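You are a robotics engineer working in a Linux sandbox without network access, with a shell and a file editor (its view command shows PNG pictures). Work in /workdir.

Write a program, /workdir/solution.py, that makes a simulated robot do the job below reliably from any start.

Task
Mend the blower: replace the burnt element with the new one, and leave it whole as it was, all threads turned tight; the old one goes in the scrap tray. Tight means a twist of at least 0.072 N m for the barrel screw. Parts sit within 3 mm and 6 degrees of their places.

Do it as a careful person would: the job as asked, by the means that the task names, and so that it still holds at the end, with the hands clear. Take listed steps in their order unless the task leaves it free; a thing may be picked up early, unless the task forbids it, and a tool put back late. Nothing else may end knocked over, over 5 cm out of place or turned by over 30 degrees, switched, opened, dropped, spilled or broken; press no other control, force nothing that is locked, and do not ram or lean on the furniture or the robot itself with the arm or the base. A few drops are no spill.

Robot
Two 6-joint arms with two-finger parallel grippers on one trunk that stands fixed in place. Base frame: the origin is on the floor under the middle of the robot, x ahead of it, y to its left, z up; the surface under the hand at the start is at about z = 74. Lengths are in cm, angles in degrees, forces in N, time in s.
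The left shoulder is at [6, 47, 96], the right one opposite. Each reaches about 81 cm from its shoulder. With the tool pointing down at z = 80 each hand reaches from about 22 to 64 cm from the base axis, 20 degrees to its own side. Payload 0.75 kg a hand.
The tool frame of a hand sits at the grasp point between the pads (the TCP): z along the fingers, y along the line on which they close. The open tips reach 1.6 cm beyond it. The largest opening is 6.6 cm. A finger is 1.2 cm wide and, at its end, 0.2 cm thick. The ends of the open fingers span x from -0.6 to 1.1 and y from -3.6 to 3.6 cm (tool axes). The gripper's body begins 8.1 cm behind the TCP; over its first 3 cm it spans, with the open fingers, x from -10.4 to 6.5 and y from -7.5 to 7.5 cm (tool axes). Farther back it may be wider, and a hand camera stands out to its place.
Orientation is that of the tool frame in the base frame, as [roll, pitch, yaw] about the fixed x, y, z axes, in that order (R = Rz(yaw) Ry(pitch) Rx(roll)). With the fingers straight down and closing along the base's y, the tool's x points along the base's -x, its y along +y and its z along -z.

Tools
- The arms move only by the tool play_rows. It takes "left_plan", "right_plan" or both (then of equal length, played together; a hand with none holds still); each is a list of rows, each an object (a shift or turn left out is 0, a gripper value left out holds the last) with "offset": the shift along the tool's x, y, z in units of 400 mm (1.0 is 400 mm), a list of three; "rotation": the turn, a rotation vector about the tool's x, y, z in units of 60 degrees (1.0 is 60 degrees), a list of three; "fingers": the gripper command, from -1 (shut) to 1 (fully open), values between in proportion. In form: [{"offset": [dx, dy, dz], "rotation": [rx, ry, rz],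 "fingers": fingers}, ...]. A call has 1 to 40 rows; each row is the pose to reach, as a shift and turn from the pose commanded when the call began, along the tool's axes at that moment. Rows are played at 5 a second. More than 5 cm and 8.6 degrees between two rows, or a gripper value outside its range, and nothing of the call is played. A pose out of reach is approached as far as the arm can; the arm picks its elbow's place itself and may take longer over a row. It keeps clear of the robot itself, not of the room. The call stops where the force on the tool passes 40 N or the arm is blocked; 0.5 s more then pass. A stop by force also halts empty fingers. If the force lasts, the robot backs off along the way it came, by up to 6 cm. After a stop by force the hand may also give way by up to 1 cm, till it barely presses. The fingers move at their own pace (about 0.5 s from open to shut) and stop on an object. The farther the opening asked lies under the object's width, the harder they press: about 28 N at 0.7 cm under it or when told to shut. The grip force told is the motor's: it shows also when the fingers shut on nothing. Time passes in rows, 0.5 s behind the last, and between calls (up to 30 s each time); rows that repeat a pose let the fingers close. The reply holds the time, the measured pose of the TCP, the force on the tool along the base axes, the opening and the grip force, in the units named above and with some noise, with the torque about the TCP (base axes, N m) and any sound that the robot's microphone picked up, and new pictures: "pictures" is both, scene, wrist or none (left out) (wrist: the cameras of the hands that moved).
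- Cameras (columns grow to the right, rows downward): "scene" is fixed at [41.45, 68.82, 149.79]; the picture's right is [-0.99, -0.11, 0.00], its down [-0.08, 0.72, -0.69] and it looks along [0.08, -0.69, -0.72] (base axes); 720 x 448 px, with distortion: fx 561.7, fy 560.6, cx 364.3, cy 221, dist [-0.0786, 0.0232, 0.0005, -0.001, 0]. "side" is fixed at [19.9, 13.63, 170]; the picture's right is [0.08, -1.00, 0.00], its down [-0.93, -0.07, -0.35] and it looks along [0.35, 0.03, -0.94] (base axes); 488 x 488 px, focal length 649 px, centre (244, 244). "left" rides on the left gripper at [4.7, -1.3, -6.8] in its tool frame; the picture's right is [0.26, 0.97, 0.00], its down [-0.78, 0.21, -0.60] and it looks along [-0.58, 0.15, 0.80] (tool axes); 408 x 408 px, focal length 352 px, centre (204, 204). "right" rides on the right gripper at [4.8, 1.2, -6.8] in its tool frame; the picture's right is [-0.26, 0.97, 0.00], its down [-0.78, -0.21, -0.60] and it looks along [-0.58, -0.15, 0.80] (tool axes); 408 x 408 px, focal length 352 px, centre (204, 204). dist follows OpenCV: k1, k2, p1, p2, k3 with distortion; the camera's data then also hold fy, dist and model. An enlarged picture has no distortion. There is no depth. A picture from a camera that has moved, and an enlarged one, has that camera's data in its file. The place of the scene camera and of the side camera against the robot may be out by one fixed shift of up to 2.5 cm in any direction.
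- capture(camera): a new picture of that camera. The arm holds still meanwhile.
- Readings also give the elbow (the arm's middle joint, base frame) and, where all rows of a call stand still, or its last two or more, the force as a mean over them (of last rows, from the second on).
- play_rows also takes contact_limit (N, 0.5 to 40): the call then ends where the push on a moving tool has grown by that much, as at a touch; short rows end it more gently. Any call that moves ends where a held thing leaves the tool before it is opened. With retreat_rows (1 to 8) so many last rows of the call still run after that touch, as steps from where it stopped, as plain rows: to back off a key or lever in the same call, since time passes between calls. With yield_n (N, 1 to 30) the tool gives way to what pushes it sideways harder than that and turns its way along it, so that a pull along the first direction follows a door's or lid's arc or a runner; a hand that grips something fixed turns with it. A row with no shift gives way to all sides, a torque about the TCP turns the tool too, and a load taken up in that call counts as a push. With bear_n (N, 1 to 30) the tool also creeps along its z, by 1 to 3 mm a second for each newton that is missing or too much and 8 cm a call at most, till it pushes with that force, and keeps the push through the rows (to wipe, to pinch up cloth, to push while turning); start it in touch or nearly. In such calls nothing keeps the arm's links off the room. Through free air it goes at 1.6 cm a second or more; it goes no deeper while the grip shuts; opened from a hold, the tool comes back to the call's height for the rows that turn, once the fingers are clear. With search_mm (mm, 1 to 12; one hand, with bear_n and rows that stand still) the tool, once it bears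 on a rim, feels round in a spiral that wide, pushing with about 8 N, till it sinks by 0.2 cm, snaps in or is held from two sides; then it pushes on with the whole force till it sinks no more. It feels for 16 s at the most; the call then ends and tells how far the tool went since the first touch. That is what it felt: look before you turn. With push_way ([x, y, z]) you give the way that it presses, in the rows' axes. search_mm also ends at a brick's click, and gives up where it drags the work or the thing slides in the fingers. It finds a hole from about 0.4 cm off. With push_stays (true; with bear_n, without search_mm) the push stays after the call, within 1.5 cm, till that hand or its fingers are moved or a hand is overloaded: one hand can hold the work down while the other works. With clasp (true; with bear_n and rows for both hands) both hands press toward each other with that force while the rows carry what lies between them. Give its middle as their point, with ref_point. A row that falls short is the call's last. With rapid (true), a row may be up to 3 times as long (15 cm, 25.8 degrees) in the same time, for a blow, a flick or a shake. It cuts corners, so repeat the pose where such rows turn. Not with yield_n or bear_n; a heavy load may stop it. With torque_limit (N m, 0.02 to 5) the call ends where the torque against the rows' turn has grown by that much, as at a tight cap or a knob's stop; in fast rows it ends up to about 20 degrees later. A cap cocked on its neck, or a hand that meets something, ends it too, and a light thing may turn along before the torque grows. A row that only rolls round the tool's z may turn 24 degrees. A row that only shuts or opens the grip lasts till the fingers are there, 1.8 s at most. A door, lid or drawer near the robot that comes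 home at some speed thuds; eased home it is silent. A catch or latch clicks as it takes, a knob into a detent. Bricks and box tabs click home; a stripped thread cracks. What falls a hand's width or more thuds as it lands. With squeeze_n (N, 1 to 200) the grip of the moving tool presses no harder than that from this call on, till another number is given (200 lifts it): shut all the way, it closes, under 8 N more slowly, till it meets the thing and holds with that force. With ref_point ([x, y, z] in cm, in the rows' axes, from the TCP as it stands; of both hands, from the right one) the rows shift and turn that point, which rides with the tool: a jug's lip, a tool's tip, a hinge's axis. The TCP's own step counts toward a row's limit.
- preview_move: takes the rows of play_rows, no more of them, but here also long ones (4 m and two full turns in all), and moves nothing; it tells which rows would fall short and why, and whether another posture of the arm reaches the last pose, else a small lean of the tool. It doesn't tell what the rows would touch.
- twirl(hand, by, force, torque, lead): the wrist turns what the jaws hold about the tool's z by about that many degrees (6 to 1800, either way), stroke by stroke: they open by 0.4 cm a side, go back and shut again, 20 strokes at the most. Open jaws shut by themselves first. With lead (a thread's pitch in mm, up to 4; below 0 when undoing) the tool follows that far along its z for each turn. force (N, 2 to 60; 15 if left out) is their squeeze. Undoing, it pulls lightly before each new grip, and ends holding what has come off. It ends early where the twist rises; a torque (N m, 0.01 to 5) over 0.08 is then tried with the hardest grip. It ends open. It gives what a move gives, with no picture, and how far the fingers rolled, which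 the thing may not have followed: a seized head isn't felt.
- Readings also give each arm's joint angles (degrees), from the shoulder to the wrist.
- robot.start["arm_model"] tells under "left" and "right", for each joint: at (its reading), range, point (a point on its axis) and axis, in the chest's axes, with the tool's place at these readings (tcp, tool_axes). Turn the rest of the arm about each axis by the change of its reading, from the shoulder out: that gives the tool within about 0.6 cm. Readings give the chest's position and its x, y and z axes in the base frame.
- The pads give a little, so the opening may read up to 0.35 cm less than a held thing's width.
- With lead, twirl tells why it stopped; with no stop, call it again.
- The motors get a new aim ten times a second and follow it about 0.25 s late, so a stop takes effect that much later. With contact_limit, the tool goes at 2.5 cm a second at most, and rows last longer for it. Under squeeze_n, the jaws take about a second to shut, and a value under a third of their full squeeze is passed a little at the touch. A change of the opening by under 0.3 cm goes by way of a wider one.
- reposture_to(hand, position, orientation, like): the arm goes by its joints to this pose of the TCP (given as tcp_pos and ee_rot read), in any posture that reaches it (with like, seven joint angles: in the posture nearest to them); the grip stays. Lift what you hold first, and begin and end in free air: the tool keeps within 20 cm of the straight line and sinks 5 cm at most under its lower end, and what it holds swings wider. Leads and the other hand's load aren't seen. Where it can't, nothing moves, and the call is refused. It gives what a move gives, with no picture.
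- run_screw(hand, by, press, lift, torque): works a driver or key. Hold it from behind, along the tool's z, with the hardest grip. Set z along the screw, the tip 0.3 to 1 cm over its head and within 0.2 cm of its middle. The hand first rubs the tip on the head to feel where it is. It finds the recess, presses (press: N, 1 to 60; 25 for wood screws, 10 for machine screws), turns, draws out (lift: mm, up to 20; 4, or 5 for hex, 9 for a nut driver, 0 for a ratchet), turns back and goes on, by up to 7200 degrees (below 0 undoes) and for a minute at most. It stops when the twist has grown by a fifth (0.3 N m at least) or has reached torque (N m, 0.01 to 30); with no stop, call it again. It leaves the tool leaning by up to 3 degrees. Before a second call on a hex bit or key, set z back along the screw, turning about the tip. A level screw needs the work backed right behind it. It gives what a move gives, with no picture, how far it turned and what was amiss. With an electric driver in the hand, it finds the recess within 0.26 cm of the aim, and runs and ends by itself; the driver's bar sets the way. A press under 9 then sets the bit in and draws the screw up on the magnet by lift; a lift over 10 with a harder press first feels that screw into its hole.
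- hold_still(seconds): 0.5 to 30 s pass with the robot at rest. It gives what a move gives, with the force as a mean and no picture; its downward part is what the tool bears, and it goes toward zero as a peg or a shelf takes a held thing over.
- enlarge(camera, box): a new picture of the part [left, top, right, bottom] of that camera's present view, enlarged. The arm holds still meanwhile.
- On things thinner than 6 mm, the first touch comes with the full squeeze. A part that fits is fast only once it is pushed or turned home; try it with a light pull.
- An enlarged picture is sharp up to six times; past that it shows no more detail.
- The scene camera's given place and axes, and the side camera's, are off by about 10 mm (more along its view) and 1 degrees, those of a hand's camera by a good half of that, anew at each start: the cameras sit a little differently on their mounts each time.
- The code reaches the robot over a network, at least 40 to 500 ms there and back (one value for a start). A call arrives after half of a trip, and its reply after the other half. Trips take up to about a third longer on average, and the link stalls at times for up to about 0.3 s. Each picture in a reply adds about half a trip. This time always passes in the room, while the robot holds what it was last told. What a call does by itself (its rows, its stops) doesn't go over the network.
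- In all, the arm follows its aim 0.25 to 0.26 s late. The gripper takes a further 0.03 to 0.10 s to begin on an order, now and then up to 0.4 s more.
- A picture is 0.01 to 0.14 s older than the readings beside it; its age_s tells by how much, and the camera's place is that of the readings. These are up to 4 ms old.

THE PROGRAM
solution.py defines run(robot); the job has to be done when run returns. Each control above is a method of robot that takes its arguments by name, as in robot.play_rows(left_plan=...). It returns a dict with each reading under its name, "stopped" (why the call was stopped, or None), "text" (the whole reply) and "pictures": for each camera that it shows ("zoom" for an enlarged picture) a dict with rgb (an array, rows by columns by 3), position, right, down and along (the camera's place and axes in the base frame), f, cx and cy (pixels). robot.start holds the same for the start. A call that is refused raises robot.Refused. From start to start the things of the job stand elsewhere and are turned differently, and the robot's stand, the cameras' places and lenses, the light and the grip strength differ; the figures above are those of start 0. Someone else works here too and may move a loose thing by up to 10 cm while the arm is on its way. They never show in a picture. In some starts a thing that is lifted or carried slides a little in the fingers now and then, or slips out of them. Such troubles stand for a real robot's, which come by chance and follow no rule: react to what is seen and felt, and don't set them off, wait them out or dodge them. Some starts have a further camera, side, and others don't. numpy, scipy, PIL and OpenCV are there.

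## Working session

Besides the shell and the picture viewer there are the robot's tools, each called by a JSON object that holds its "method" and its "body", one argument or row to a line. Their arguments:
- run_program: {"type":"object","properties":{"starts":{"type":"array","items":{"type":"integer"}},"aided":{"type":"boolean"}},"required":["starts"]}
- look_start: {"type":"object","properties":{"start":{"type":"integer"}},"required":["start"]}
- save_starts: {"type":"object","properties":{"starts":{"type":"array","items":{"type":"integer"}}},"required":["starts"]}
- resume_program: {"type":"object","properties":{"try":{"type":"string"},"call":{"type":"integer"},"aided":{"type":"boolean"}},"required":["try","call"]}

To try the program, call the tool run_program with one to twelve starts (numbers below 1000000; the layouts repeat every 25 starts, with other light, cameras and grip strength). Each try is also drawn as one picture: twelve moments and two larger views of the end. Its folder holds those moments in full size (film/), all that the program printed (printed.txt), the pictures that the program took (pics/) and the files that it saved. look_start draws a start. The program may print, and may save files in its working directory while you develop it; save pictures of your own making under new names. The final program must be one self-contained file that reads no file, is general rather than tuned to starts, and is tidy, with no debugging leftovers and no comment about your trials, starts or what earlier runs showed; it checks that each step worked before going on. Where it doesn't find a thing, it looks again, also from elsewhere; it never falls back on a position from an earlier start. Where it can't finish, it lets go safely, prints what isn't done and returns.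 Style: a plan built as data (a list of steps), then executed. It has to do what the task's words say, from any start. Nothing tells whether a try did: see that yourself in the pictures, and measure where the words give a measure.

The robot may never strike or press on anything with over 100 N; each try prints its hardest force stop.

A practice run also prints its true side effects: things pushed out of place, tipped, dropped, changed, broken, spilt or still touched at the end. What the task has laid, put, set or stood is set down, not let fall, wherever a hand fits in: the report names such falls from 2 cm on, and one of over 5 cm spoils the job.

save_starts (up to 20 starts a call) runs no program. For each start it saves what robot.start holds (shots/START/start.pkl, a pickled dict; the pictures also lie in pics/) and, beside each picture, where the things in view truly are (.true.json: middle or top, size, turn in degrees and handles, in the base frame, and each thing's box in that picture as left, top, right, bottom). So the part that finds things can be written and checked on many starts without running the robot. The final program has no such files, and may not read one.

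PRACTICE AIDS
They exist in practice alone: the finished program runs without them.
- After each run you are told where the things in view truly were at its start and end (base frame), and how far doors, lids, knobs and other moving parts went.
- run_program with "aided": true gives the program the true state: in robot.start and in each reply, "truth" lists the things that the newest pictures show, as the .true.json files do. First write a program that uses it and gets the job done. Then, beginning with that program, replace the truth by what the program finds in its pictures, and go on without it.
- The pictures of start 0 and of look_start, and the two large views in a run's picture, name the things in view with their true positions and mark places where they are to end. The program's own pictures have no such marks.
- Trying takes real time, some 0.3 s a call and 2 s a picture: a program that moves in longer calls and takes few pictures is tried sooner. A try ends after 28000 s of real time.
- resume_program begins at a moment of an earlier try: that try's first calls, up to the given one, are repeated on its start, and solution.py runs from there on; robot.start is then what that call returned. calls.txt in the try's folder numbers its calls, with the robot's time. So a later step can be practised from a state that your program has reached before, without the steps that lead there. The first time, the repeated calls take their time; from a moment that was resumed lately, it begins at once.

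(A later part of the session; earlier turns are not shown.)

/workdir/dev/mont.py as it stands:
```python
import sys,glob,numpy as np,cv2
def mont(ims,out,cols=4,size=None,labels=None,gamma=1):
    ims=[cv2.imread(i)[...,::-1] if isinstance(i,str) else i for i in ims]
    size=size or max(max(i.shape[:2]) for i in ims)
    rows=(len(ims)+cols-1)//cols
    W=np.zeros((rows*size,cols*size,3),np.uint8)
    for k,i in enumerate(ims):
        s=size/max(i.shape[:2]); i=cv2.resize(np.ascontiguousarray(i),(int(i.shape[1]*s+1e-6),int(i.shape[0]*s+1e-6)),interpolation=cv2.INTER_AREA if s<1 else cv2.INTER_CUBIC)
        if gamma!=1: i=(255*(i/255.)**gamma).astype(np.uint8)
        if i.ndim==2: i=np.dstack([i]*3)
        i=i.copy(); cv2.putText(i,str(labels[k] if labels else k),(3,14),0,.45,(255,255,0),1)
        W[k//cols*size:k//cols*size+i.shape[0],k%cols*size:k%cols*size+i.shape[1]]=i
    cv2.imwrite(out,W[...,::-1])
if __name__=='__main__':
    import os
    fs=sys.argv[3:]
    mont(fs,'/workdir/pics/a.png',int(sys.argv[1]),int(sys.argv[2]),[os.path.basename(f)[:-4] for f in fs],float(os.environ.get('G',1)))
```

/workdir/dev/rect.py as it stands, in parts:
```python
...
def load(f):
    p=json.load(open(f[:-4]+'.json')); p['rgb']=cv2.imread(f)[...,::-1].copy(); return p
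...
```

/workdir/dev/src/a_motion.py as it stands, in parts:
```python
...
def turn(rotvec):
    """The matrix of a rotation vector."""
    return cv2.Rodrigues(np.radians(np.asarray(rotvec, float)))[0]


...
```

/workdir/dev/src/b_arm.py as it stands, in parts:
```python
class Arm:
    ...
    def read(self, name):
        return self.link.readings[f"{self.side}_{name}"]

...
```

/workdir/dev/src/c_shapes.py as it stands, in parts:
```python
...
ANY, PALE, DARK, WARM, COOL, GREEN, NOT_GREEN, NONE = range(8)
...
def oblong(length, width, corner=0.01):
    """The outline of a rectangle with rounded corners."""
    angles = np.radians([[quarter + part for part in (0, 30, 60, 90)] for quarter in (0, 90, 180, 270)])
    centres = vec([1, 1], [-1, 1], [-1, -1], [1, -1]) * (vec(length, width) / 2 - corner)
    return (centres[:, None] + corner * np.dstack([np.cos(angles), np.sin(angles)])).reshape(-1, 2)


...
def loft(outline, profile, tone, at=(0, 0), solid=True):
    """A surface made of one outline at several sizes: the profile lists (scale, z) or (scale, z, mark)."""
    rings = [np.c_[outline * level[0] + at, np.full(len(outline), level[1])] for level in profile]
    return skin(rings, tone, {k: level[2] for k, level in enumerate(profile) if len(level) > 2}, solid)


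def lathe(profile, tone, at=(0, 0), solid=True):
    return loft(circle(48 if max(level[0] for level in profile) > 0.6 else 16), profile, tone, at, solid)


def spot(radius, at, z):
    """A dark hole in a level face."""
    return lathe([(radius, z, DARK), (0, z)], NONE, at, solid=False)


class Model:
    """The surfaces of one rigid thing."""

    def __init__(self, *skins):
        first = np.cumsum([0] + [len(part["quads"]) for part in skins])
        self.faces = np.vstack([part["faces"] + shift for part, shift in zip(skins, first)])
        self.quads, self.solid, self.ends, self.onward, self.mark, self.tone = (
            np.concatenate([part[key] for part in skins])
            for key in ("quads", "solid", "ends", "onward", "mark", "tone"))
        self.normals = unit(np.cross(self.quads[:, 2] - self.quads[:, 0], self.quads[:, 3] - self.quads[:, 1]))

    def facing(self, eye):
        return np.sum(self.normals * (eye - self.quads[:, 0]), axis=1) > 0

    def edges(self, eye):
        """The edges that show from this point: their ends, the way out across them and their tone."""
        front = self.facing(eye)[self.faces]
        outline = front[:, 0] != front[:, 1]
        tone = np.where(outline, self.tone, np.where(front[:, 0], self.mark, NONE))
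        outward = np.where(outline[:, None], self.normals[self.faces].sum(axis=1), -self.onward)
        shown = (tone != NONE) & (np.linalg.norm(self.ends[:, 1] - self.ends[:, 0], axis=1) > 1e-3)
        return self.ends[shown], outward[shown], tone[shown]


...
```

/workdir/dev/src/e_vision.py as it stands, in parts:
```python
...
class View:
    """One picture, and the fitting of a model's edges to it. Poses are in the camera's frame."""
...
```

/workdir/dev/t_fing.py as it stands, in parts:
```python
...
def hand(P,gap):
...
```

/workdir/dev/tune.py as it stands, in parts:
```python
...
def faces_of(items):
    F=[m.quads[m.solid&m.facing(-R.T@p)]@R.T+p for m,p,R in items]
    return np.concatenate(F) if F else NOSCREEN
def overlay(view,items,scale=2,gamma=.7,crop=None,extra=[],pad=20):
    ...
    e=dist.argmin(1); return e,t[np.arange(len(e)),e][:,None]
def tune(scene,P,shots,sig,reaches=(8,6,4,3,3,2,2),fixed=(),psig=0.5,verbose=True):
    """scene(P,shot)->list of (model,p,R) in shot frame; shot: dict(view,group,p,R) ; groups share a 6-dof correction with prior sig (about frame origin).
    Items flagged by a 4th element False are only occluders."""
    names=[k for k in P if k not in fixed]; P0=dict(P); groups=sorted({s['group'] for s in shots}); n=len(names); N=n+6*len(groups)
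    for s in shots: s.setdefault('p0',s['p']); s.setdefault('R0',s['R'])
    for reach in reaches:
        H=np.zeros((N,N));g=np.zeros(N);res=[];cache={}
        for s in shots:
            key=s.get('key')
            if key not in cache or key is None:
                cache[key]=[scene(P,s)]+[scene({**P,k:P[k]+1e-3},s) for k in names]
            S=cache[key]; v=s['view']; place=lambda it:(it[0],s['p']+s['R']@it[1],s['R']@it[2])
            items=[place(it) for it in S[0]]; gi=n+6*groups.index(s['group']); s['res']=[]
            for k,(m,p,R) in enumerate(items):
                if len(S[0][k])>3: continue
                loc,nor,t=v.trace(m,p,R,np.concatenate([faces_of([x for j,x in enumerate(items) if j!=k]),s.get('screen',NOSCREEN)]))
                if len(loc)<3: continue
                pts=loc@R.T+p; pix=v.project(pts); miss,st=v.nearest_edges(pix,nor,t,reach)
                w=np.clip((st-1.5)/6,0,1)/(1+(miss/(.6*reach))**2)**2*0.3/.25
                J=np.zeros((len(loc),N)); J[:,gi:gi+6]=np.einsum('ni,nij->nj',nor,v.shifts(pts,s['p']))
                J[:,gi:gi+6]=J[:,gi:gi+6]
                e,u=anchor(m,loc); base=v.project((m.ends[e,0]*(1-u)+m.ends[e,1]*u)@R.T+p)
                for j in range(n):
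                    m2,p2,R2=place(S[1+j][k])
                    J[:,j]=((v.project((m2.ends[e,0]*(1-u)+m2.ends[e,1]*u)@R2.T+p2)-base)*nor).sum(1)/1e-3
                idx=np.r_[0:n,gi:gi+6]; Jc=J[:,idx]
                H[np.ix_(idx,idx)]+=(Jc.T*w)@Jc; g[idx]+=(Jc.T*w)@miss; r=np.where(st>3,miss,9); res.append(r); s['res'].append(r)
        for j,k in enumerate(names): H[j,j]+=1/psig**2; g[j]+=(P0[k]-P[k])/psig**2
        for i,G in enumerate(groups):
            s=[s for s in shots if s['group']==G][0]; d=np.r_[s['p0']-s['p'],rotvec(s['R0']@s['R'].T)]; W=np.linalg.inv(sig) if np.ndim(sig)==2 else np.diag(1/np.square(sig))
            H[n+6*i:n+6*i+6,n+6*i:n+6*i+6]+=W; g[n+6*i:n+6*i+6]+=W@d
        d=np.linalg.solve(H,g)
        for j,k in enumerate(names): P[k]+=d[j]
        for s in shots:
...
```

View /workdir/pics/a.png

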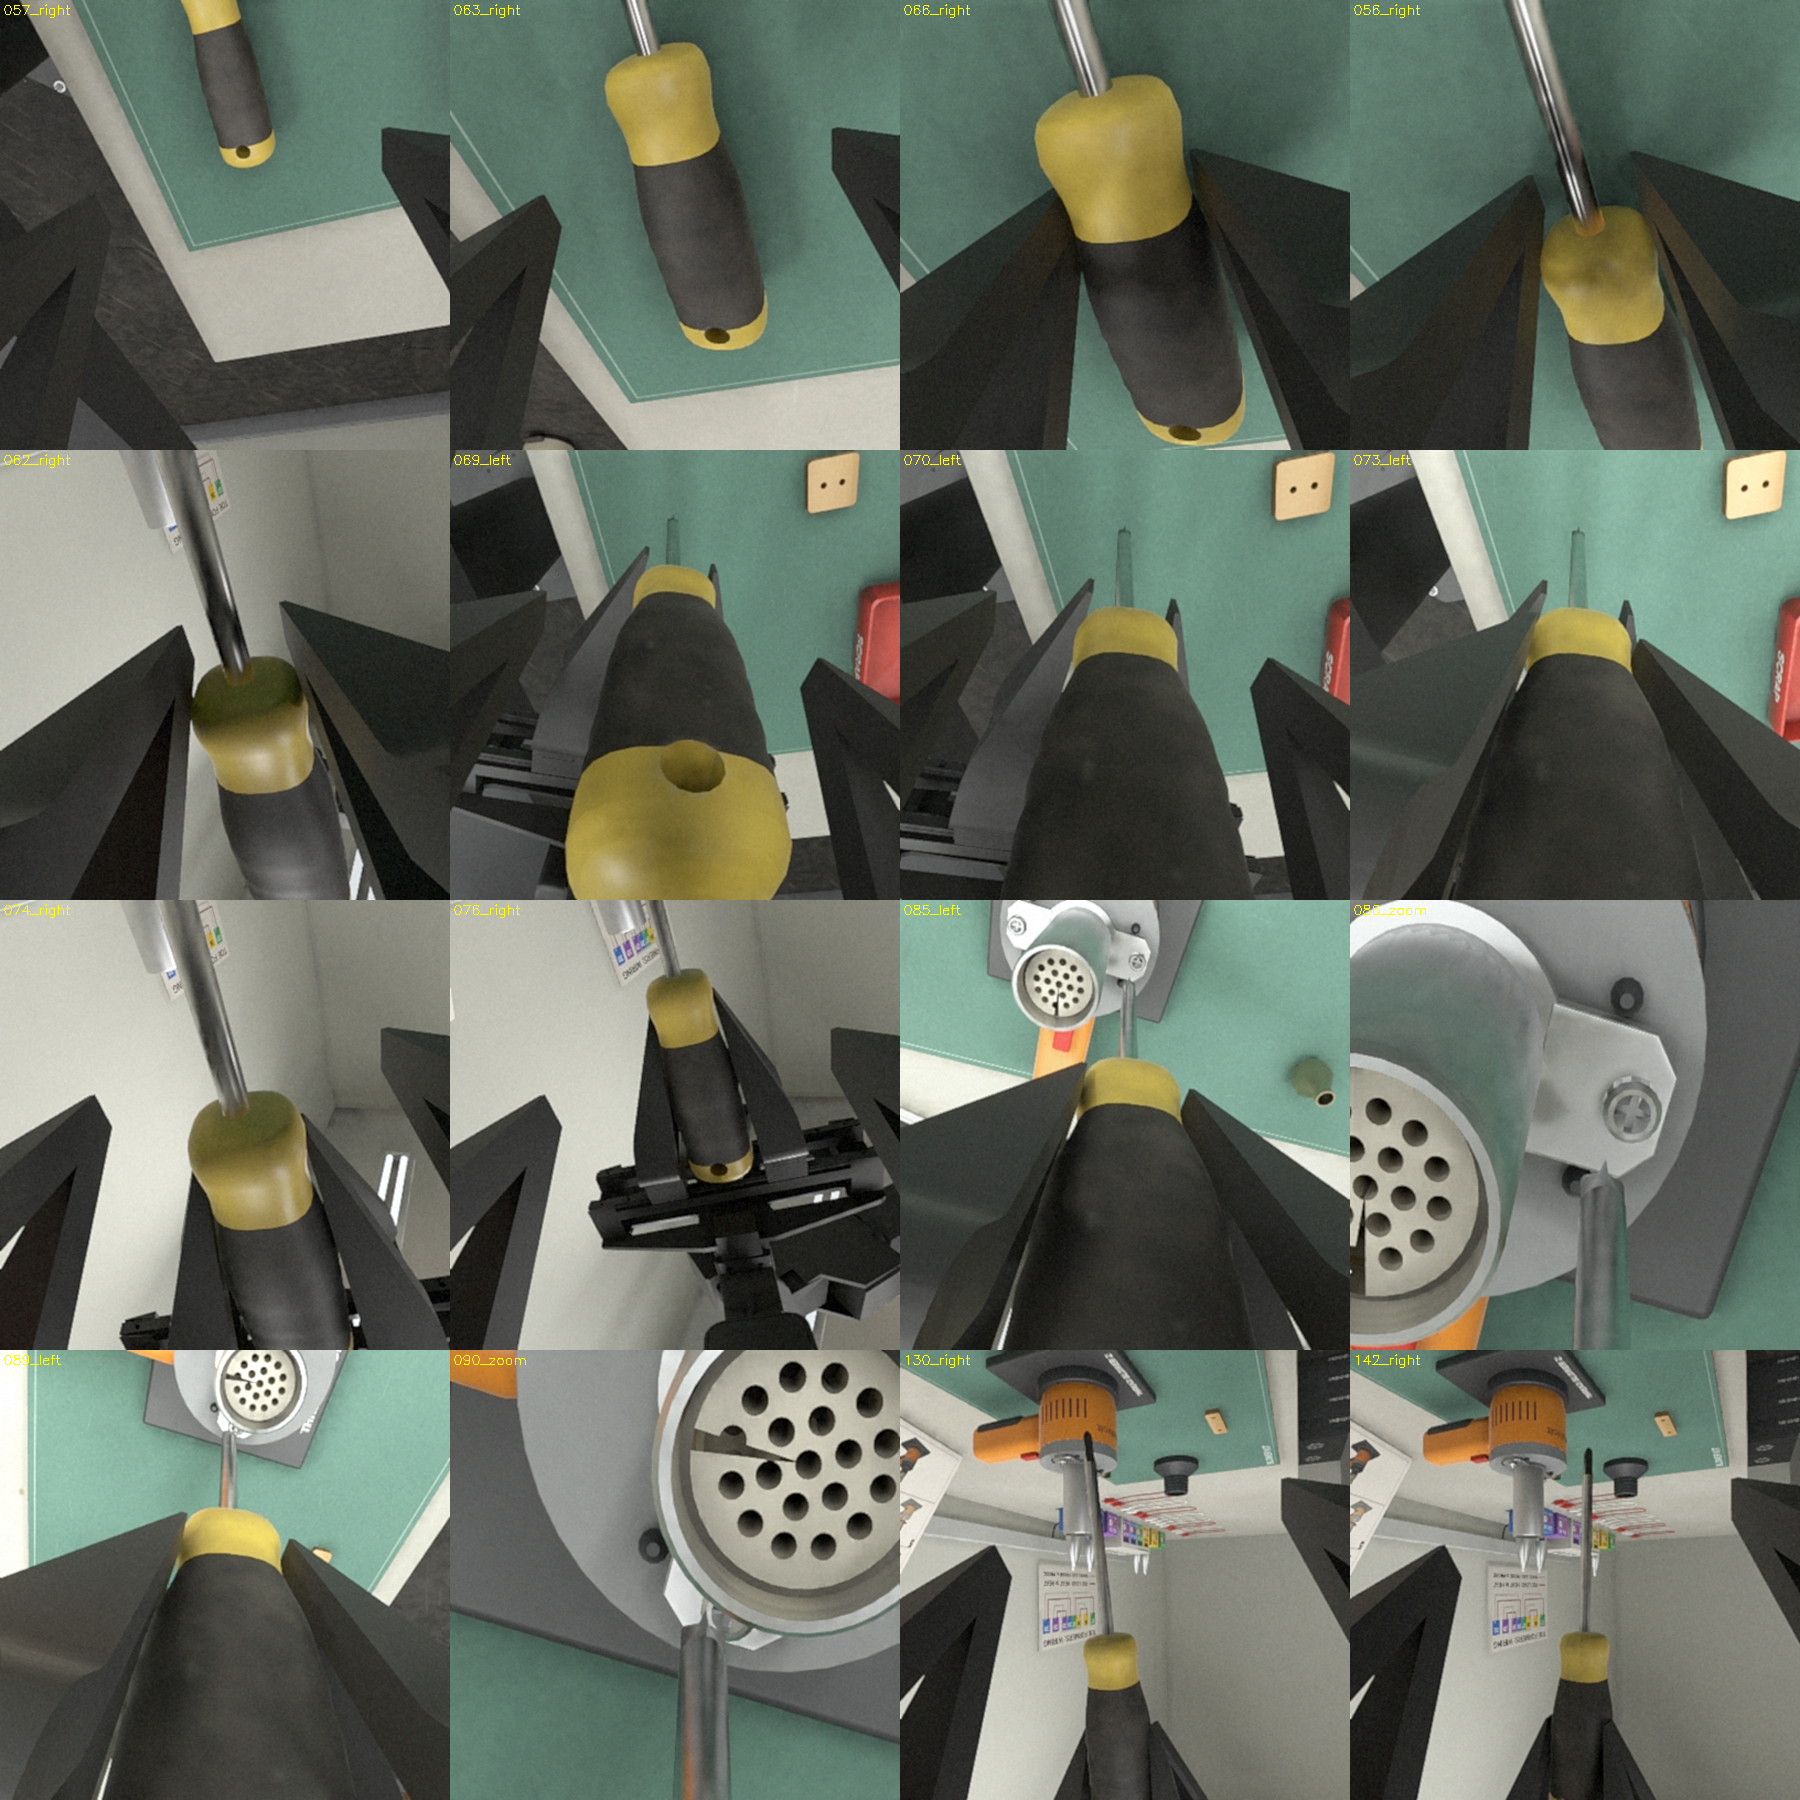

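```bash
cd /workdir; python3 - <<'EOF'
s=open('dev/src/c_shapes.py').read()
s=s.replace('''class Model:''','''def rim(outer, inner, z):
    """The pale end face of a tube."""
    return lathe([(outer, z, PALE), (inner, z, DARK)], NONE, solid=False)


def placed(part, R, at):
    return {**part, "quads": part["quads"] @ R.T + at, "ends": part["ends"] @ R.T + at, "onward": part["onward"] @ R.T}


class Model:''')
open('dev/src/c_shapes.py','w').write(s)
EOF
cat > dev/pm.py <<'EOF'
exec(open('/workdir/dev/tune.py').read())
I3=np.eye(3); O=np.zeros(3)
PB=dict(mx=-1.5,my=0,ml=34,mw=84,b1x=6.5,b2x=-1.5,by=-16,bs=3.4,bh=1,bc=.3,bhr=.16,barx=-11.5,bary=17.5,barl=7,barw=1.8,barh=1,barhr=.25,bary2=2)
def board(P):
    S=[loft(oblong(P['ml'],P['mw']),[(1,0,GREEN),(0,0)],NONE,(P['mx'],P['my']),solid=False)]
    for x in (P['b1x'],P['b2x']):
        S+=[loft(oblong(P['bs'],P['bs'],P['bc']),[(1,0),(1,P['bh']),(0,P['bh'])],WARM,(x,P['by']))]+[spot(P['bhr'],(x+d,P['by']),P['bh']) for d in(-.6,.6)]
    S+=[loft(oblong(P['barw'],P['barl'],P['bc']),[(1,0),(1,P['barh']),(0,P['barh'])],WARM,(P['barx'],P['bary']))]+[spot(P['barhr'],(P['barx'],P['bary']+d*P['bary2']),P['barh']) for d in(-1,1)]
    return Model(*S)
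PL=dict(sx=0,sl=13,sw=14,sz=-8.7,sc=.2,fr=4.5,fz=-7.3,r=4.1,band=-1.2,pr=4.1,hw=3.4,hh=4,hz=-4,hx=14,hc=1.,he=.8,hs=.75,hp=0,wx=6.6,wl=2.2,ww=1.2,wz=-1.7,
  gx=1.2,gy=2.75,gr=.24,gh=.4,gt=.12,hy=3.1,hr=.22,pin=.15)
def blower(P):
    S=[loft(oblong(P['sl'],P['sw'],P['sc']),[(1,-9.5),(1,P['sz']),(0,P['sz'])],NOT_GREEN,(P['sx'],0)),
       lathe([(P['fr'],P['sz']),(P['fr'],P['fz']),(P['r'],P['fz'])],NONE),
       lathe([(P['r'],P['fz'],WARM),(P['r'],P['band'],COOL)],WARM),
       lathe([(P['pr'],P['band']),(P['pr'],0,PALE),(0,0)],ANY),
       placed(loft(oblong(P['hh'],P['hw'],P['hc']),[(1,4.2),(1,P['hx']-P['he']),(.5+P['hs']/2+.06,P['hx']-P['he']*.3),(P['hs'],P['hx']),(0,P['hx'])],WARM),turn([0,90+P['hp']*10,0]),vec(0,0,P['hz'])),
       loft(oblong(P['wl'],P['ww'],.15),[(1,P['wz']-.4),(1,P['wz']),(0,P['wz'])],COOL,(P['wx'],0))]
    for a in(-1,1):
        S+=[spot(P['hr'],(0,a*P['hy']),0),spot(P['pin'],(a*.6,0),0)]
        for b in(-1,1): S+=[lathe([(P['gr'],0),(P['gr'],P['gh']*.55),(P['gt'],P['gh']),(0,P['gh'])],DARK,(a*P['gx'],b*P['gy']))]
    return Model(*S)
PG=dict(g_r=4.1,g_z=1.,g_n=2.15,g_nz=2.7,g_t=2.2,g_c=.15,g_i=1.72)
def guard(P):
    return Model(lathe([(P['g_r'],0),(P['g_r'],P['g_z']),(P['g_n'],P['g_nz']),(P['g_t'],5.8-P['g_c']),(P['g_t']-P['g_c'],5.8)],DARK),
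      lathe([(P['g_t']-P['g_c'],5.8),(P['g_i'],5.8,DARK)],NONE),lathe([(P['g_i'],5.8),(P['g_i'],2.7)],NONE))
PN=dict(n_f=1.47,n_r=1.65,n_z0=.6,n_z1=2.2,n_t=.72,n_z2=3.4,n_o=.72,n_i=.58,n_h=4.4)
def nozzle(P):
    return Model(lathe([(0,0),(P['n_f'],0),(P['n_f'],P['n_z0']),(P['n_r'],P['n_z0']),(P['n_r'],P['n_z1']),(P['n_t'],P['n_z2']),(P['n_o'],P['n_h']-.01),(0,P['n_h']-.01)],WARM),rim(P['n_o'],P['n_i'],P['n_h']))
PA=dict(a_r=1.65,a_i=1.5,a_h=7.5,a_f=1.95,a_ft=.3,a_ex=1.05,a_ey=3.65,a_c=.45,a_et=.3)
def barrel(P):
    x,y,c=P['a_ex'],P['a_ey'],P['a_c']
    ears=vec([x,y-c],[x-c,y],[c-x,y],[-x,y-c]); ears=np.vstack([ears,-ears])
    return Model(lathe([(P['a_r'],P['a_ft']),(P['a_r'],P['a_h'])],NONE),lathe([(P['a_i'],P['a_h']),(P['a_i'],0)],NONE),rim(P['a_r'],P['a_i'],P['a_h']),
       lathe([(P['a_f'],0),(P['a_f'],P['a_ft'],PALE),(P['a_r'],P['a_ft'])],PALE),loft(ears,[(1,0),(1,P['a_et'],PALE),(0.4,P['a_et'])],PALE),
       *[lathe([(.45,P['a_et']),(.45,.8),(0,.8)],NONE,(0,s*3.1)) for s in(-1,1)])
PS=dict(s_r=1.4,s_z=5.8,s_d=1.42,s_h=6.8,s_c=.2,s_cz=.2,s_hr=.14)
def sleeve(P):
    return Model(lathe([(0,0),(P['s_r'],0),(P['s_r'],P['s_z'],COOL)],WARM),
       lathe([(P['s_d'],P['s_z']),(P['s_d'],P['s_h']-P['s_cz']),(P['s_d']-P['s_c'],P['s_h']),(0,P['s_h'])],ANY),spot(P['s_hr'],(0,0),P['s_h']))
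PE=dict(e_r=1.14,e_z0=.9,e_m=1.05,e_z1=4.5,e_t=1.1,e_h=5.2,e_c=.1,e_p=.12,e_pl=.9)
def element(P,tone=PALE):
    return Model(lathe([(0,0),(P['e_r'],0),(P['e_r'],P['e_z0']),(P['e_m'],P['e_z0']+.1),(P['e_m'],P['e_z1']-.1),(P['e_t'],P['e_z1']),(P['e_t'],P['e_h']-P['e_c']),(P['e_t']-P['e_c'],P['e_h']),(0,P['e_h'])],tone),
       *[lathe([(0,-P['e_pl']),(P['e_p'],-P['e_pl']),(P['e_p'],0)],WARM,(s*.6,0)) for s in(-1,1)])
EOF
cat > dev/t_outer.py <<'EOF'
exec(open('/workdir/dev/pm.py').read())
D=pickle.load(open('runs/006_start0/views.pkl','rb')); C,RR,_,cnt=pickle.load(open('runs/006_start0/views_sfm.pkl','rb'))
P={**PB,**PL,**PG,**PN}
def scene(P,s): return [(board(P),vec(0,0,-9.5),I3),(blower(P),O,I3),(guard(P),O,I3),(nozzle(P),vec(0,0,6.9),I3),(barrel(PA),O,I3,0)]
exec(open('dev/t_fing.py').read().split('def scene')[0].split('\n',2)[2]); PF,FS=pickle.load(open('dev/fing.pkl','rb')); scr=faces_of([(hand(PF,6.6),FS[0][1],FS[0][2])])
shots=[]
items=scene(P,None)
for k,(d,c,r) in enumerate(zip(D,C,RR)):
    v=View(d[1]); p,R=r.T@(vec(45.5,24,84.4)-c),r.T
    s=np.concatenate([scr,faces_of([(m,p+R@a,R) for m,a,*_ in items[2:]])])
    ch,cov,f,n=v.fit(items[1][0],p,R,np.diag(vec(1,1,1,2,2,2)**2),s)
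    print(k,cnt[k],R.T@ch[:3],R.T@ch[3:],round(f,2),n)
    shots.append(dict(view=v,group=k,p=p,R=R,key=0,screen=scr,ch=np.r_[R.T@ch[:3],R.T@ch[3:]]))
ch=np.median([s['ch'] for s in shots],0); print(ch)
for s in shots: s['p'],s['R']=s['p']+s['R']@ch[:3],s['R']@turn(ch[3:])
mont([overlay(s['view'],[(m,s['p']+s['R']@a,s['R']) for m,a,*_ in items],extra=[]) for s in [shots[k] for k in(2,10,18,26,36,44)]],'pics/a.png',3,640)
pickle.dump([(s['p'],s['R']) for s in shots],open('dev/outer0.pkl','wb'))
EOF
time python3 dev/t_outer.py | tail -22
```

```text
29 132 [-0.06 -0.07 -1.5 ] [-1.43 -0.34 -0.12] 0.68 199
30 47 [ 0.45  0.51 -0.28] [ 0.19  3.72 -1.02] 0.73 226
31 37 [-0.71  0.55 -0.03] [ 0.11  1.1  -0.71] 0.76 317
32 23 [-0.97  0.74 -0.12] [ 0.9   0.09 -0.8 ] 0.77 314
33 27 [-0.55  0.68  0.11] [ 0.14  0.58 -0.69] 0.84 328
34 36 [-0.99  0.33 -0.51] [-0.26  0.98 -0.33] 0.72 223
35 14 [-0.97  0.61  0.07] [ 0.18  0.88 -0.82] 0.76 253
36 12 [-0.98  0.58 -0.16] [ 0.4   2.39 -0.83] 0.69 264
37 19 [-0.98  0.41 -0.14] [ 0.44  0.64 -0.3 ] 0.64 227
38 10 [-0.73  0.65 -0.69] [ 2.51  3.14 -1.19] 0.79 229
39 22 [-1.11  0.26 -0.36] [-0.39  0.34 -0.27] 0.65 239
40 20 [-0.7   0.13 -0.25] [-0.36  1.91 -0.46] 0.64 296
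41 24 [-0.68  0.27  0.17] [-0.19  2.21 -0.71] 0.68 247
42 22 [-0.84  0.18 -0.57] [ 0.11  0.95 -0.24] 0.7 275
43 10 [-1.23  0.8  -0.96] [ 0.2   4.66 -1.33] 0.69 269
44 9 [-1.26  0.35  0.13] [-0.6   2.25 -0.88] 0.69 247
45 56 [-0.38  0.29 -0.13] [-0.18  1.99 -0.56] 0.62 308
46 26 [-0.17  1.74 -0.88] [ 0.17  0.3  -2.7 ] 0.52 249
47 38 [-0.46  0.27 -0.33] [ 0.05  2.01 -0.65] 0.68 291
48 24 [-0.53  0.75  0.03] [ 0.56  1.05 -0.67] 0.79 326
49 27 [-0.77  0.73 -0.04] [ 0.1  0.2 -0.8] 0.81 356
[-0.5   0.43 -0.19  0.07  1.06 -0.66]
real	0m8.481s
user	0m14.243s
sys	0m1.807s
```

View /workdir/pics/a.png

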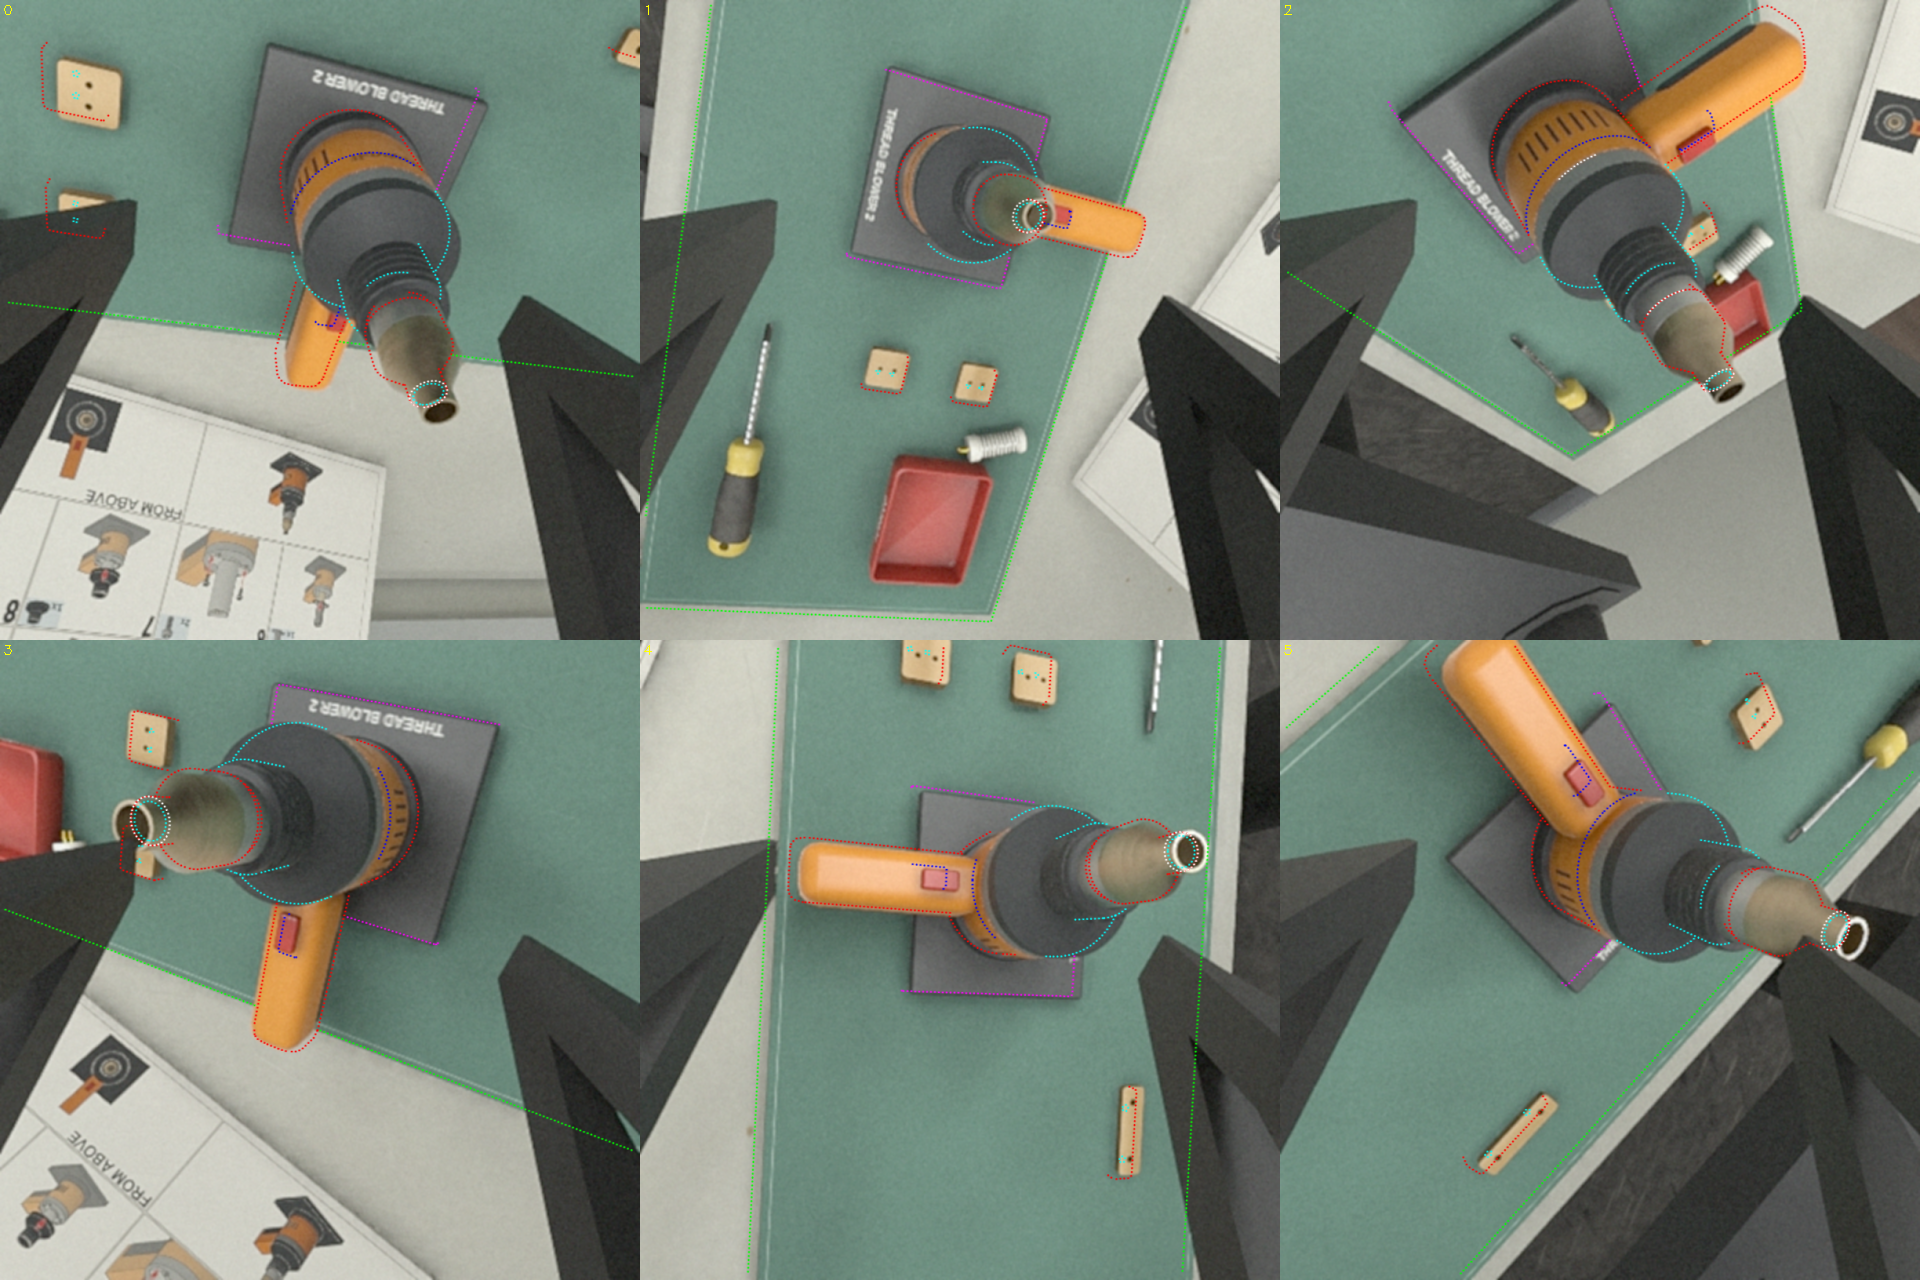

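```bash
cd /workdir; python3 - <<'EOF'
s=open('dev/pm.py').read()
s=s.replace("[(1,0),(1,P['bh'])","[(0,0),(1,0),(1,P['bh'])").replace("[(1,0),(1,P['barh'])","[(0,0),(1,0),(1,P['barh'])").replace("[(1,-9.5),","[(0,-9.5),(1,-9.5),")
s=s.replace("lathe([(P['gr'],0),","lathe([(0,0),(P['gr'],0),").replace("lathe([(P['g_r'],0),","lathe([(P['g_r']-.2,0),(P['g_r'],0),")
s=s.replace("lathe([(P['a_f'],0),","lathe([(P['a_i'],0),(P['a_f'],0),").replace("[(1,P['wz']-.4),","[(0,P['wz']-.4),(1,P['wz']-.4),")
s=s.replace("[(P['r'],P['fz'],WARM),(P['r'],P['band'],COOL)]","[(P['r0'],P['fz'],WARM),(P['r'],P['rz']),(P['r'],P['band'],COOL)]").replace("r=4.1,band","r=4.1,r0=4.0,rz=-6,band")
s=s.replace("[(1,0,GREEN)","[(1,0,GREEN)")
s+='''
def merged(items): return Model(*[placed({k:getattr(m,k) for k in('quads','solid','ends','onward','mark','tone','faces')},R,p) for m,p,R,*_ in items])
PF,FS=pickle.load(open('/workdir/dev/fing.pkl','rb'))
exec(open('/workdir/dev/t_fing.py').read().split('def scene')[0].split('\\n',2)[2])
def finger_screen(gap,k=0,side='left'):
    e=[f for f in FS if f[0]==(k,side)][0]
    return faces_of([(hand(PF,gap),e[1],e[2])]) 
def at(s,items): return [(m,s['p']+s['R']@a,s['R']@R) for m,a,R,*_ in items]
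'''
s=s.replace("ZB=-2.0","ZB=-2.0")
open('dev/pm.py','w').write(s)
EOF
cat > dev/t_outer.py <<'EOF'
exec(open('/workdir/dev/pm.py').read())
D=pickle.load(open('runs/006_start0/views.pkl','rb')); Z0=pickle.load(open('dev/outer0.pkl','rb'))
P={**PB,**PL,**PG,**PN,'n_at':6.9,'dx':0,'dy':0,'dyaw':0,'ndx':0,'ndy':0}
def scene(P,s): return [(board(P),vec(P['dx'],P['dy'],-9.5),turn([0,0,P['dyaw']])),(blower(P),O,I3),(guard(P),O,I3),(nozzle(P),vec(P['ndx'],P['ndy'],P['n_at']),I3),(barrel(PA),O,I3,0)]
scr=finger_screen(6.6)
shots=[]
items=scene(P,None); M=merged(items[:4])
for k,(d,(p,R)) in enumerate(zip(D,Z0)):
    v=View(d[1])
    ch,cov,f,n=v.fit(M,p,R,np.diag(vec(.7,.7,.7,1.5,1.5,1.5)**2),scr)
    shots.append(dict(view=v,group=k,p=p+ch[:3],R=turn(ch[3:])@R,key=0,screen=scr))
fixed='mx my ml mw gx gy gr gh gt hy hr pin n_f n_h n_z0 dx dy dyaw ndx ndy'.split()
tune(scene,P,shots,vec(2,2,2,4,4,4),reaches=(10,8,6,5,4,3,3,2),fixed=fixed)
pickle.dump((P,[(s['p'],s['R']) for s in shots]),open('dev/outer1.pkl','wb'))
print([round(float(np.mean(np.abs(np.concatenate(s['res']))<1)),2) for s in shots])
items=scene(P,None)
mont([overlay(s['view'],at(s,items),extra=[]) for s in [shots[k] for k in(2,10,18,26,36,44)]],'pics/a.png',3,660)
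EOF
time python3 dev/t_outer.py | tail -22
```

```text
10 median 0.38 in1 0.71
8 median 0.22 in1 0.86
6 median 0.22 in1 0.88
5 median 0.23 in1 0.85
4 median 0.22 in1 0.85
3 median 0.21 in1 0.85
3 median 0.21 in1 0.85
2 median 0.20 in1 0.85
b1x=6.593(0.005), b2x=-1.491(0.005), by=-16.158(0.006), bs=3.215(0.007), bh=0.927(0.013), bc=0.398(0.015), bhr=0.182(0.006), barx=-11.643(0.007), bary=17.147(0.009), barl=6.828(0.019), barw=1.773(0.012), barh=0.588(0.023), barhr=0.228(0.009), bary2=2.217(0.012), sx=0.013(0.003), sl=12.999(0.007), sw=14.005(0.007), sz=-8.526(0.013), sc=0.349(0.019), fr=4.500(0.500), fz=-6.911(0.040), r=4.118(0.007), r0=3.851(0.013), rz=-5.626(0.054), band=-1.200(0.500), pr=4.455(0.004), hw=3.392(0.008), hh=4.036(0.049), hz=-4.162(0.024), hx=14.007(0.011), hc=1.056(0.034), he=1.121(0.025), hs=0.610(0.011), hp=-0.014(0.014), wx=6.499(0.018), wl=2.340(0.037), ww=1.643(0.022), wz=-2.216(0.033), g_r=4.123(0.002), g_z=1.169(0.012), g_n=2.216(0.013), g_nz=2.689(0.448), g_t=2.254(0.006), g_c=0.343(0.025), g_i=1.740(0.008), n_r=1.647(0.002), n_z1=1.981(0.009), n_t=0.714(0.008), n_z2=3.417(0.026), n_o=0.789(0.001), n_i=0.619(0.002), n_at=6.967(0.007)
[0.8, 0.87, 0.81, 0.86, 0.88, 0.89, 0.82, 0.88, 0.83, 0.81, 0.91, 0.83, 0.93, 0.79, 0.81, 0.89, 0.82, 0.89, 0.74, 0.83, 0.86, 0.84, 0.86, 0.87, 0.83, 0.86, 0.84, 0.79, 0.87, 0.86, 0.85, 0.87, 0.85, 0.85, 0.9, 0.84, 0.85, 0.9, 0.81, 0.88, 0.87, 0.88, 0.9, 0.86, 0.8, 0.85, 0.86, 0.89, 0.87, 0.82]
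real	0m33.448s
user	1m1.076s
sys	0m1.887s
```

View /workdir/pics/a.png

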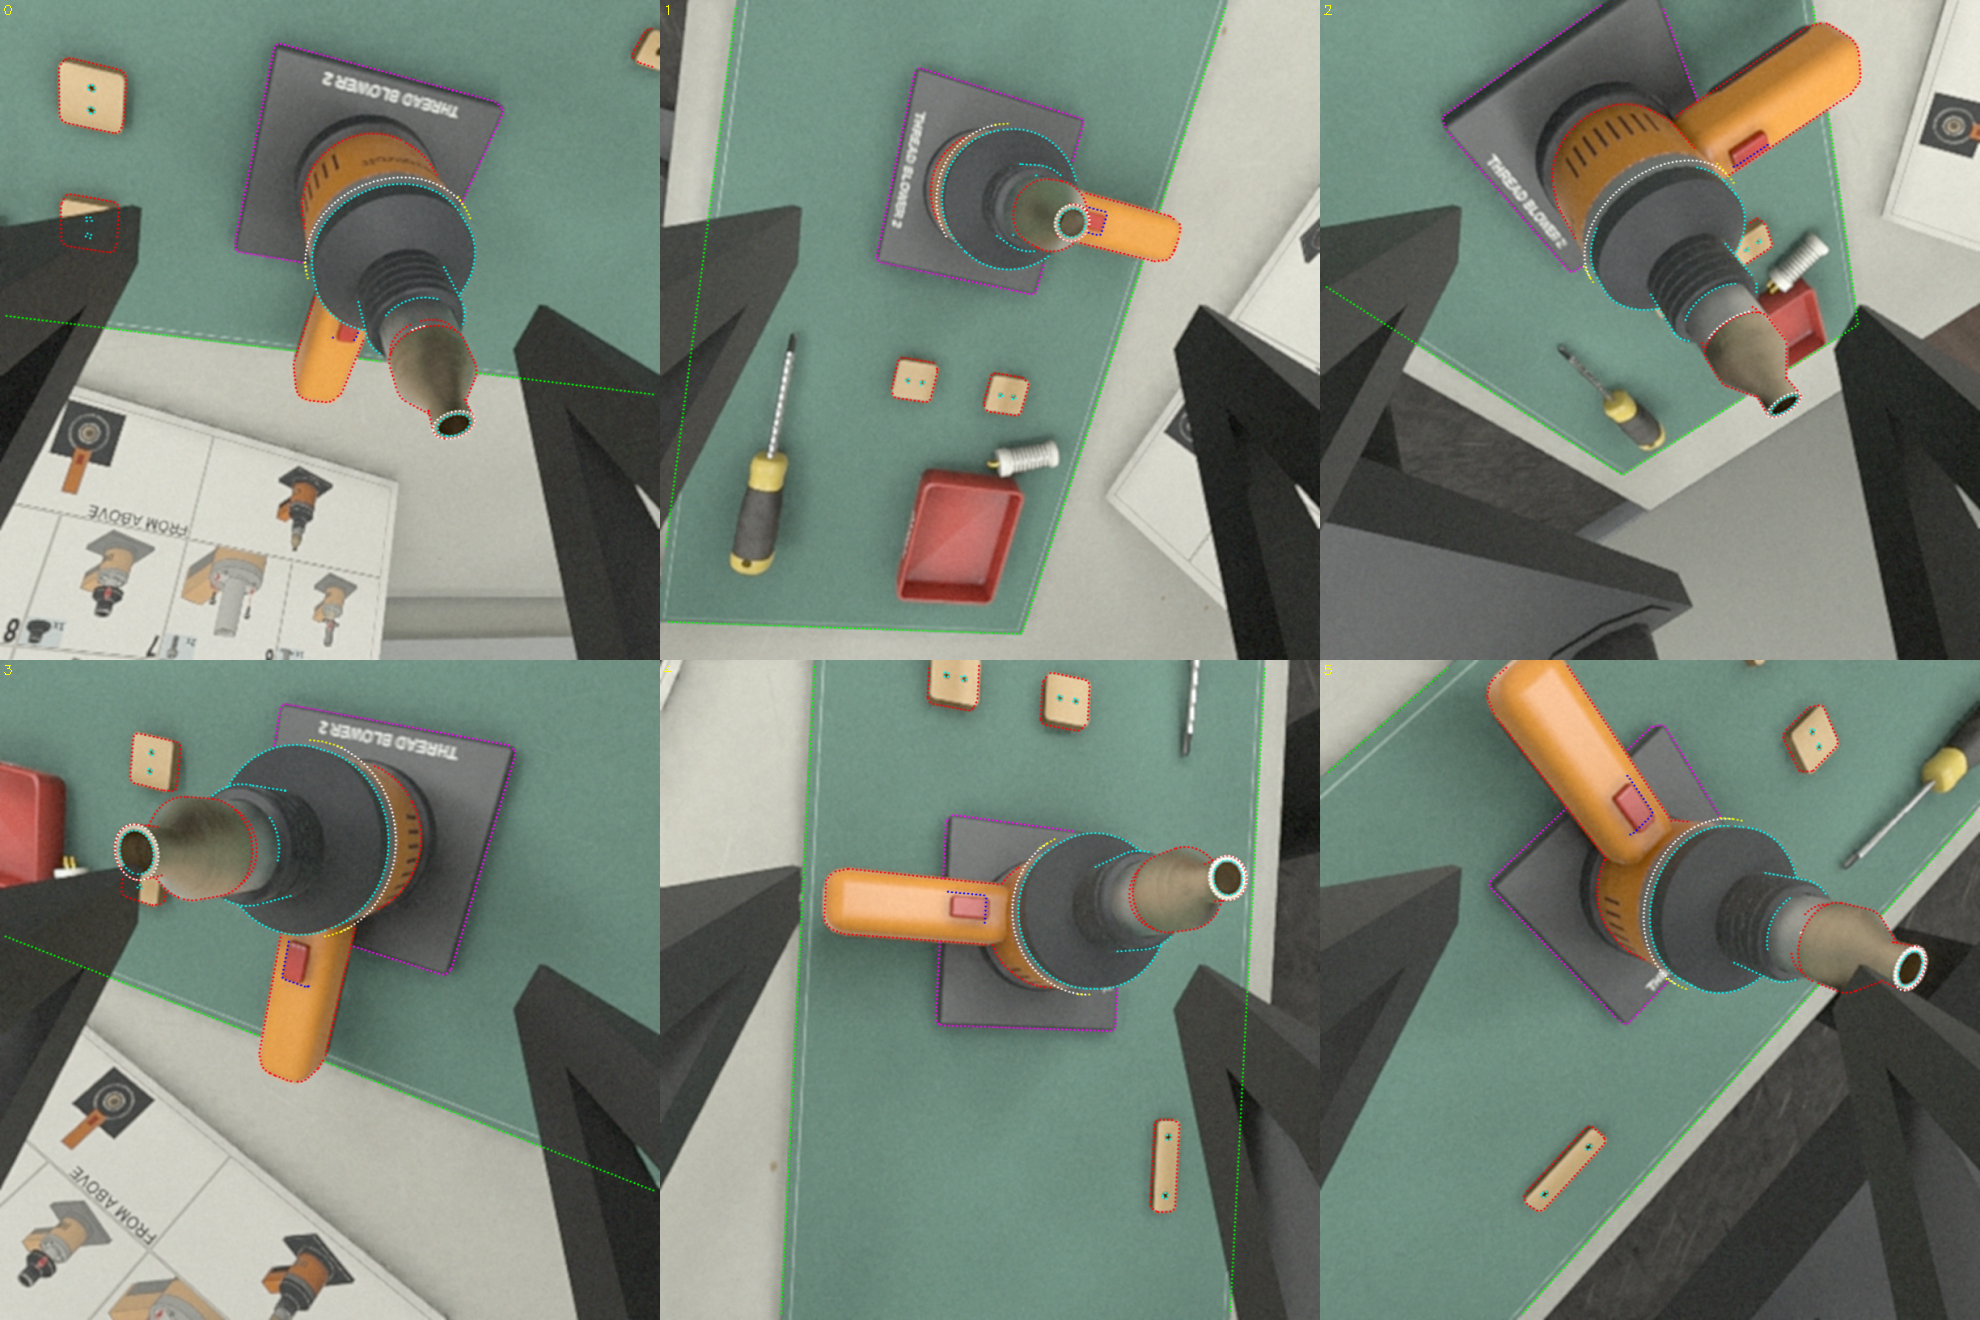

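```bash
cd /workdir; python3 - <<'EOF'
s=open('dev/tune.py').read()
s=s.replace("S=cache[key]; v=s['view'];","S=cache[key]; v=s['view']; lens(v,P);")
s=s.replace("m2,p2,R2=place(S[1+j][k])\n","m2,p2,R2=place(S[1+j][k]); lens(v,{**P,names[j]:P[names[j]]+1e-3})\n")
s=s.replace("                idx=np.r_[0:n","                lens(v,P); idx=np.r_[0:n")
s=s.replace("def tune(","""def lens(v,P):
    if not hasattr(v,'f0'): v.f0,v.c0=v.f,v.centre
    v.f=v.f0*(1+P.get('df',0)/100); v.centre=v.c0+vec(P.get('dcx',0),P.get('dcy',0))*v.f0/352
def tune(""")
open('dev/tune.py','w').write(s)
s=open('dev/pm.py').read()
s=s.replace("(0,P['wz'])],COOL","(0,P['wz'])],NOT_GREEN").replace("[(P['pr'],P['band']),(P['pr'],0,PALE),(0,0)],ANY","[(P['pr'],P['band']),(P['pr'],0),(0,0)],ANY")
open('dev/pm.py','w').write(s)
EOF
cat > dev/t_outer2.py <<'EOF'
exec(open('/workdir/dev/pm.py').read())
D=pickle.load(open('runs/006_start0/views.pkl','rb')); P,Z0=pickle.load(open('dev/outer1.pkl','rb'))
P.update(pr=4.1,r=4.1,band=-1.,df=0,dcx=0,dcy=0,b1x=6.5,b2x=-1.5,by=-16,wz=-1.8,ww=1.2,mz=0)
def scene(P,s): return [(board(P),vec(P['dx'],P['dy'],-9.5+P['mz']),turn([0,0,P['dyaw']])),(blower(P),O,I3),(guard(P),O,I3),(nozzle(P),vec(P['ndx'],P['ndy'],P['n_at']),I3),(barrel(PA),O,I3,0)]
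scr=finger_screen(6.6)
shots=[dict(view=View(d[1]),group=k,p=p,R=R,key=0,screen=scr) for k,(d,(p,R)) in enumerate(zip(D,Z0))]
fixed='gx gy gr gh gt hy hr pin n_f n_h n_z0 dx dy dyaw ndx ndy pr r b1x b2x by fr g_nz'.split()
tune(scene,P,shots,vec(2,2,2,4,4,4),reaches=(5,4,3,3,2,2),fixed=fixed,psig=2)
pickle.dump((P,[(s['p'],s['R']) for s in shots]),open('dev/outer2.pkl','wb'))
EOF
time python3 dev/t_outer2.py | tail -22
```

```text
5 median 0.21 in1 0.85
4 median 0.20 in1 0.90
3 median 0.20 in1 0.90
3 median 0.19 in1 0.90
2 median 0.19 in1 0.90
2 median 0.18 in1 0.90
mx=-1.494(0.004), my=0.007(0.016), ml=33.719(0.012), mw=83.436(0.046), bs=3.184(0.007), bh=0.952(0.013), bc=0.398(0.015), bhr=0.179(0.005), barx=-11.556(0.008), bary=17.022(0.011), barl=6.791(0.019), barw=1.769(0.012), barh=0.553(0.023), barhr=0.225(0.009), bary2=2.202(0.012), sx=0.008(0.003), sl=12.893(0.007), sw=13.889(0.008), sz=-8.427(0.016), sc=0.334(0.019), fz=-6.822(0.037), r0=3.831(0.012), rz=-5.506(0.029), band=-1.193(0.012), hw=3.366(0.007), hh=4.067(0.047), hz=-4.130(0.023), hx=13.888(0.012), hc=1.077(0.032), he=1.097(0.024), hs=0.618(0.010), hp=-0.014(0.013), wx=6.290(0.007), wl=2.012(0.012), ww=1.019(0.008), wz=-1.519(0.014), g_r=4.093(0.003), g_z=1.170(0.014), g_n=2.233(0.011), g_t=2.249(0.006), g_c=0.410(0.025), g_i=1.747(0.008), n_r=1.631(0.003), n_z1=2.012(0.010), n_t=0.710(0.008), n_z2=3.408(0.027), n_o=0.783(0.001), n_i=0.614(0.002), n_at=6.886(0.011), df=-0.103(0.091), dcx=0.552(0.117), dcy=0.140(0.188), mz=0.124(0.015)
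real	0m17.646s
user	0m31.128s
sys	0m1.813s
```

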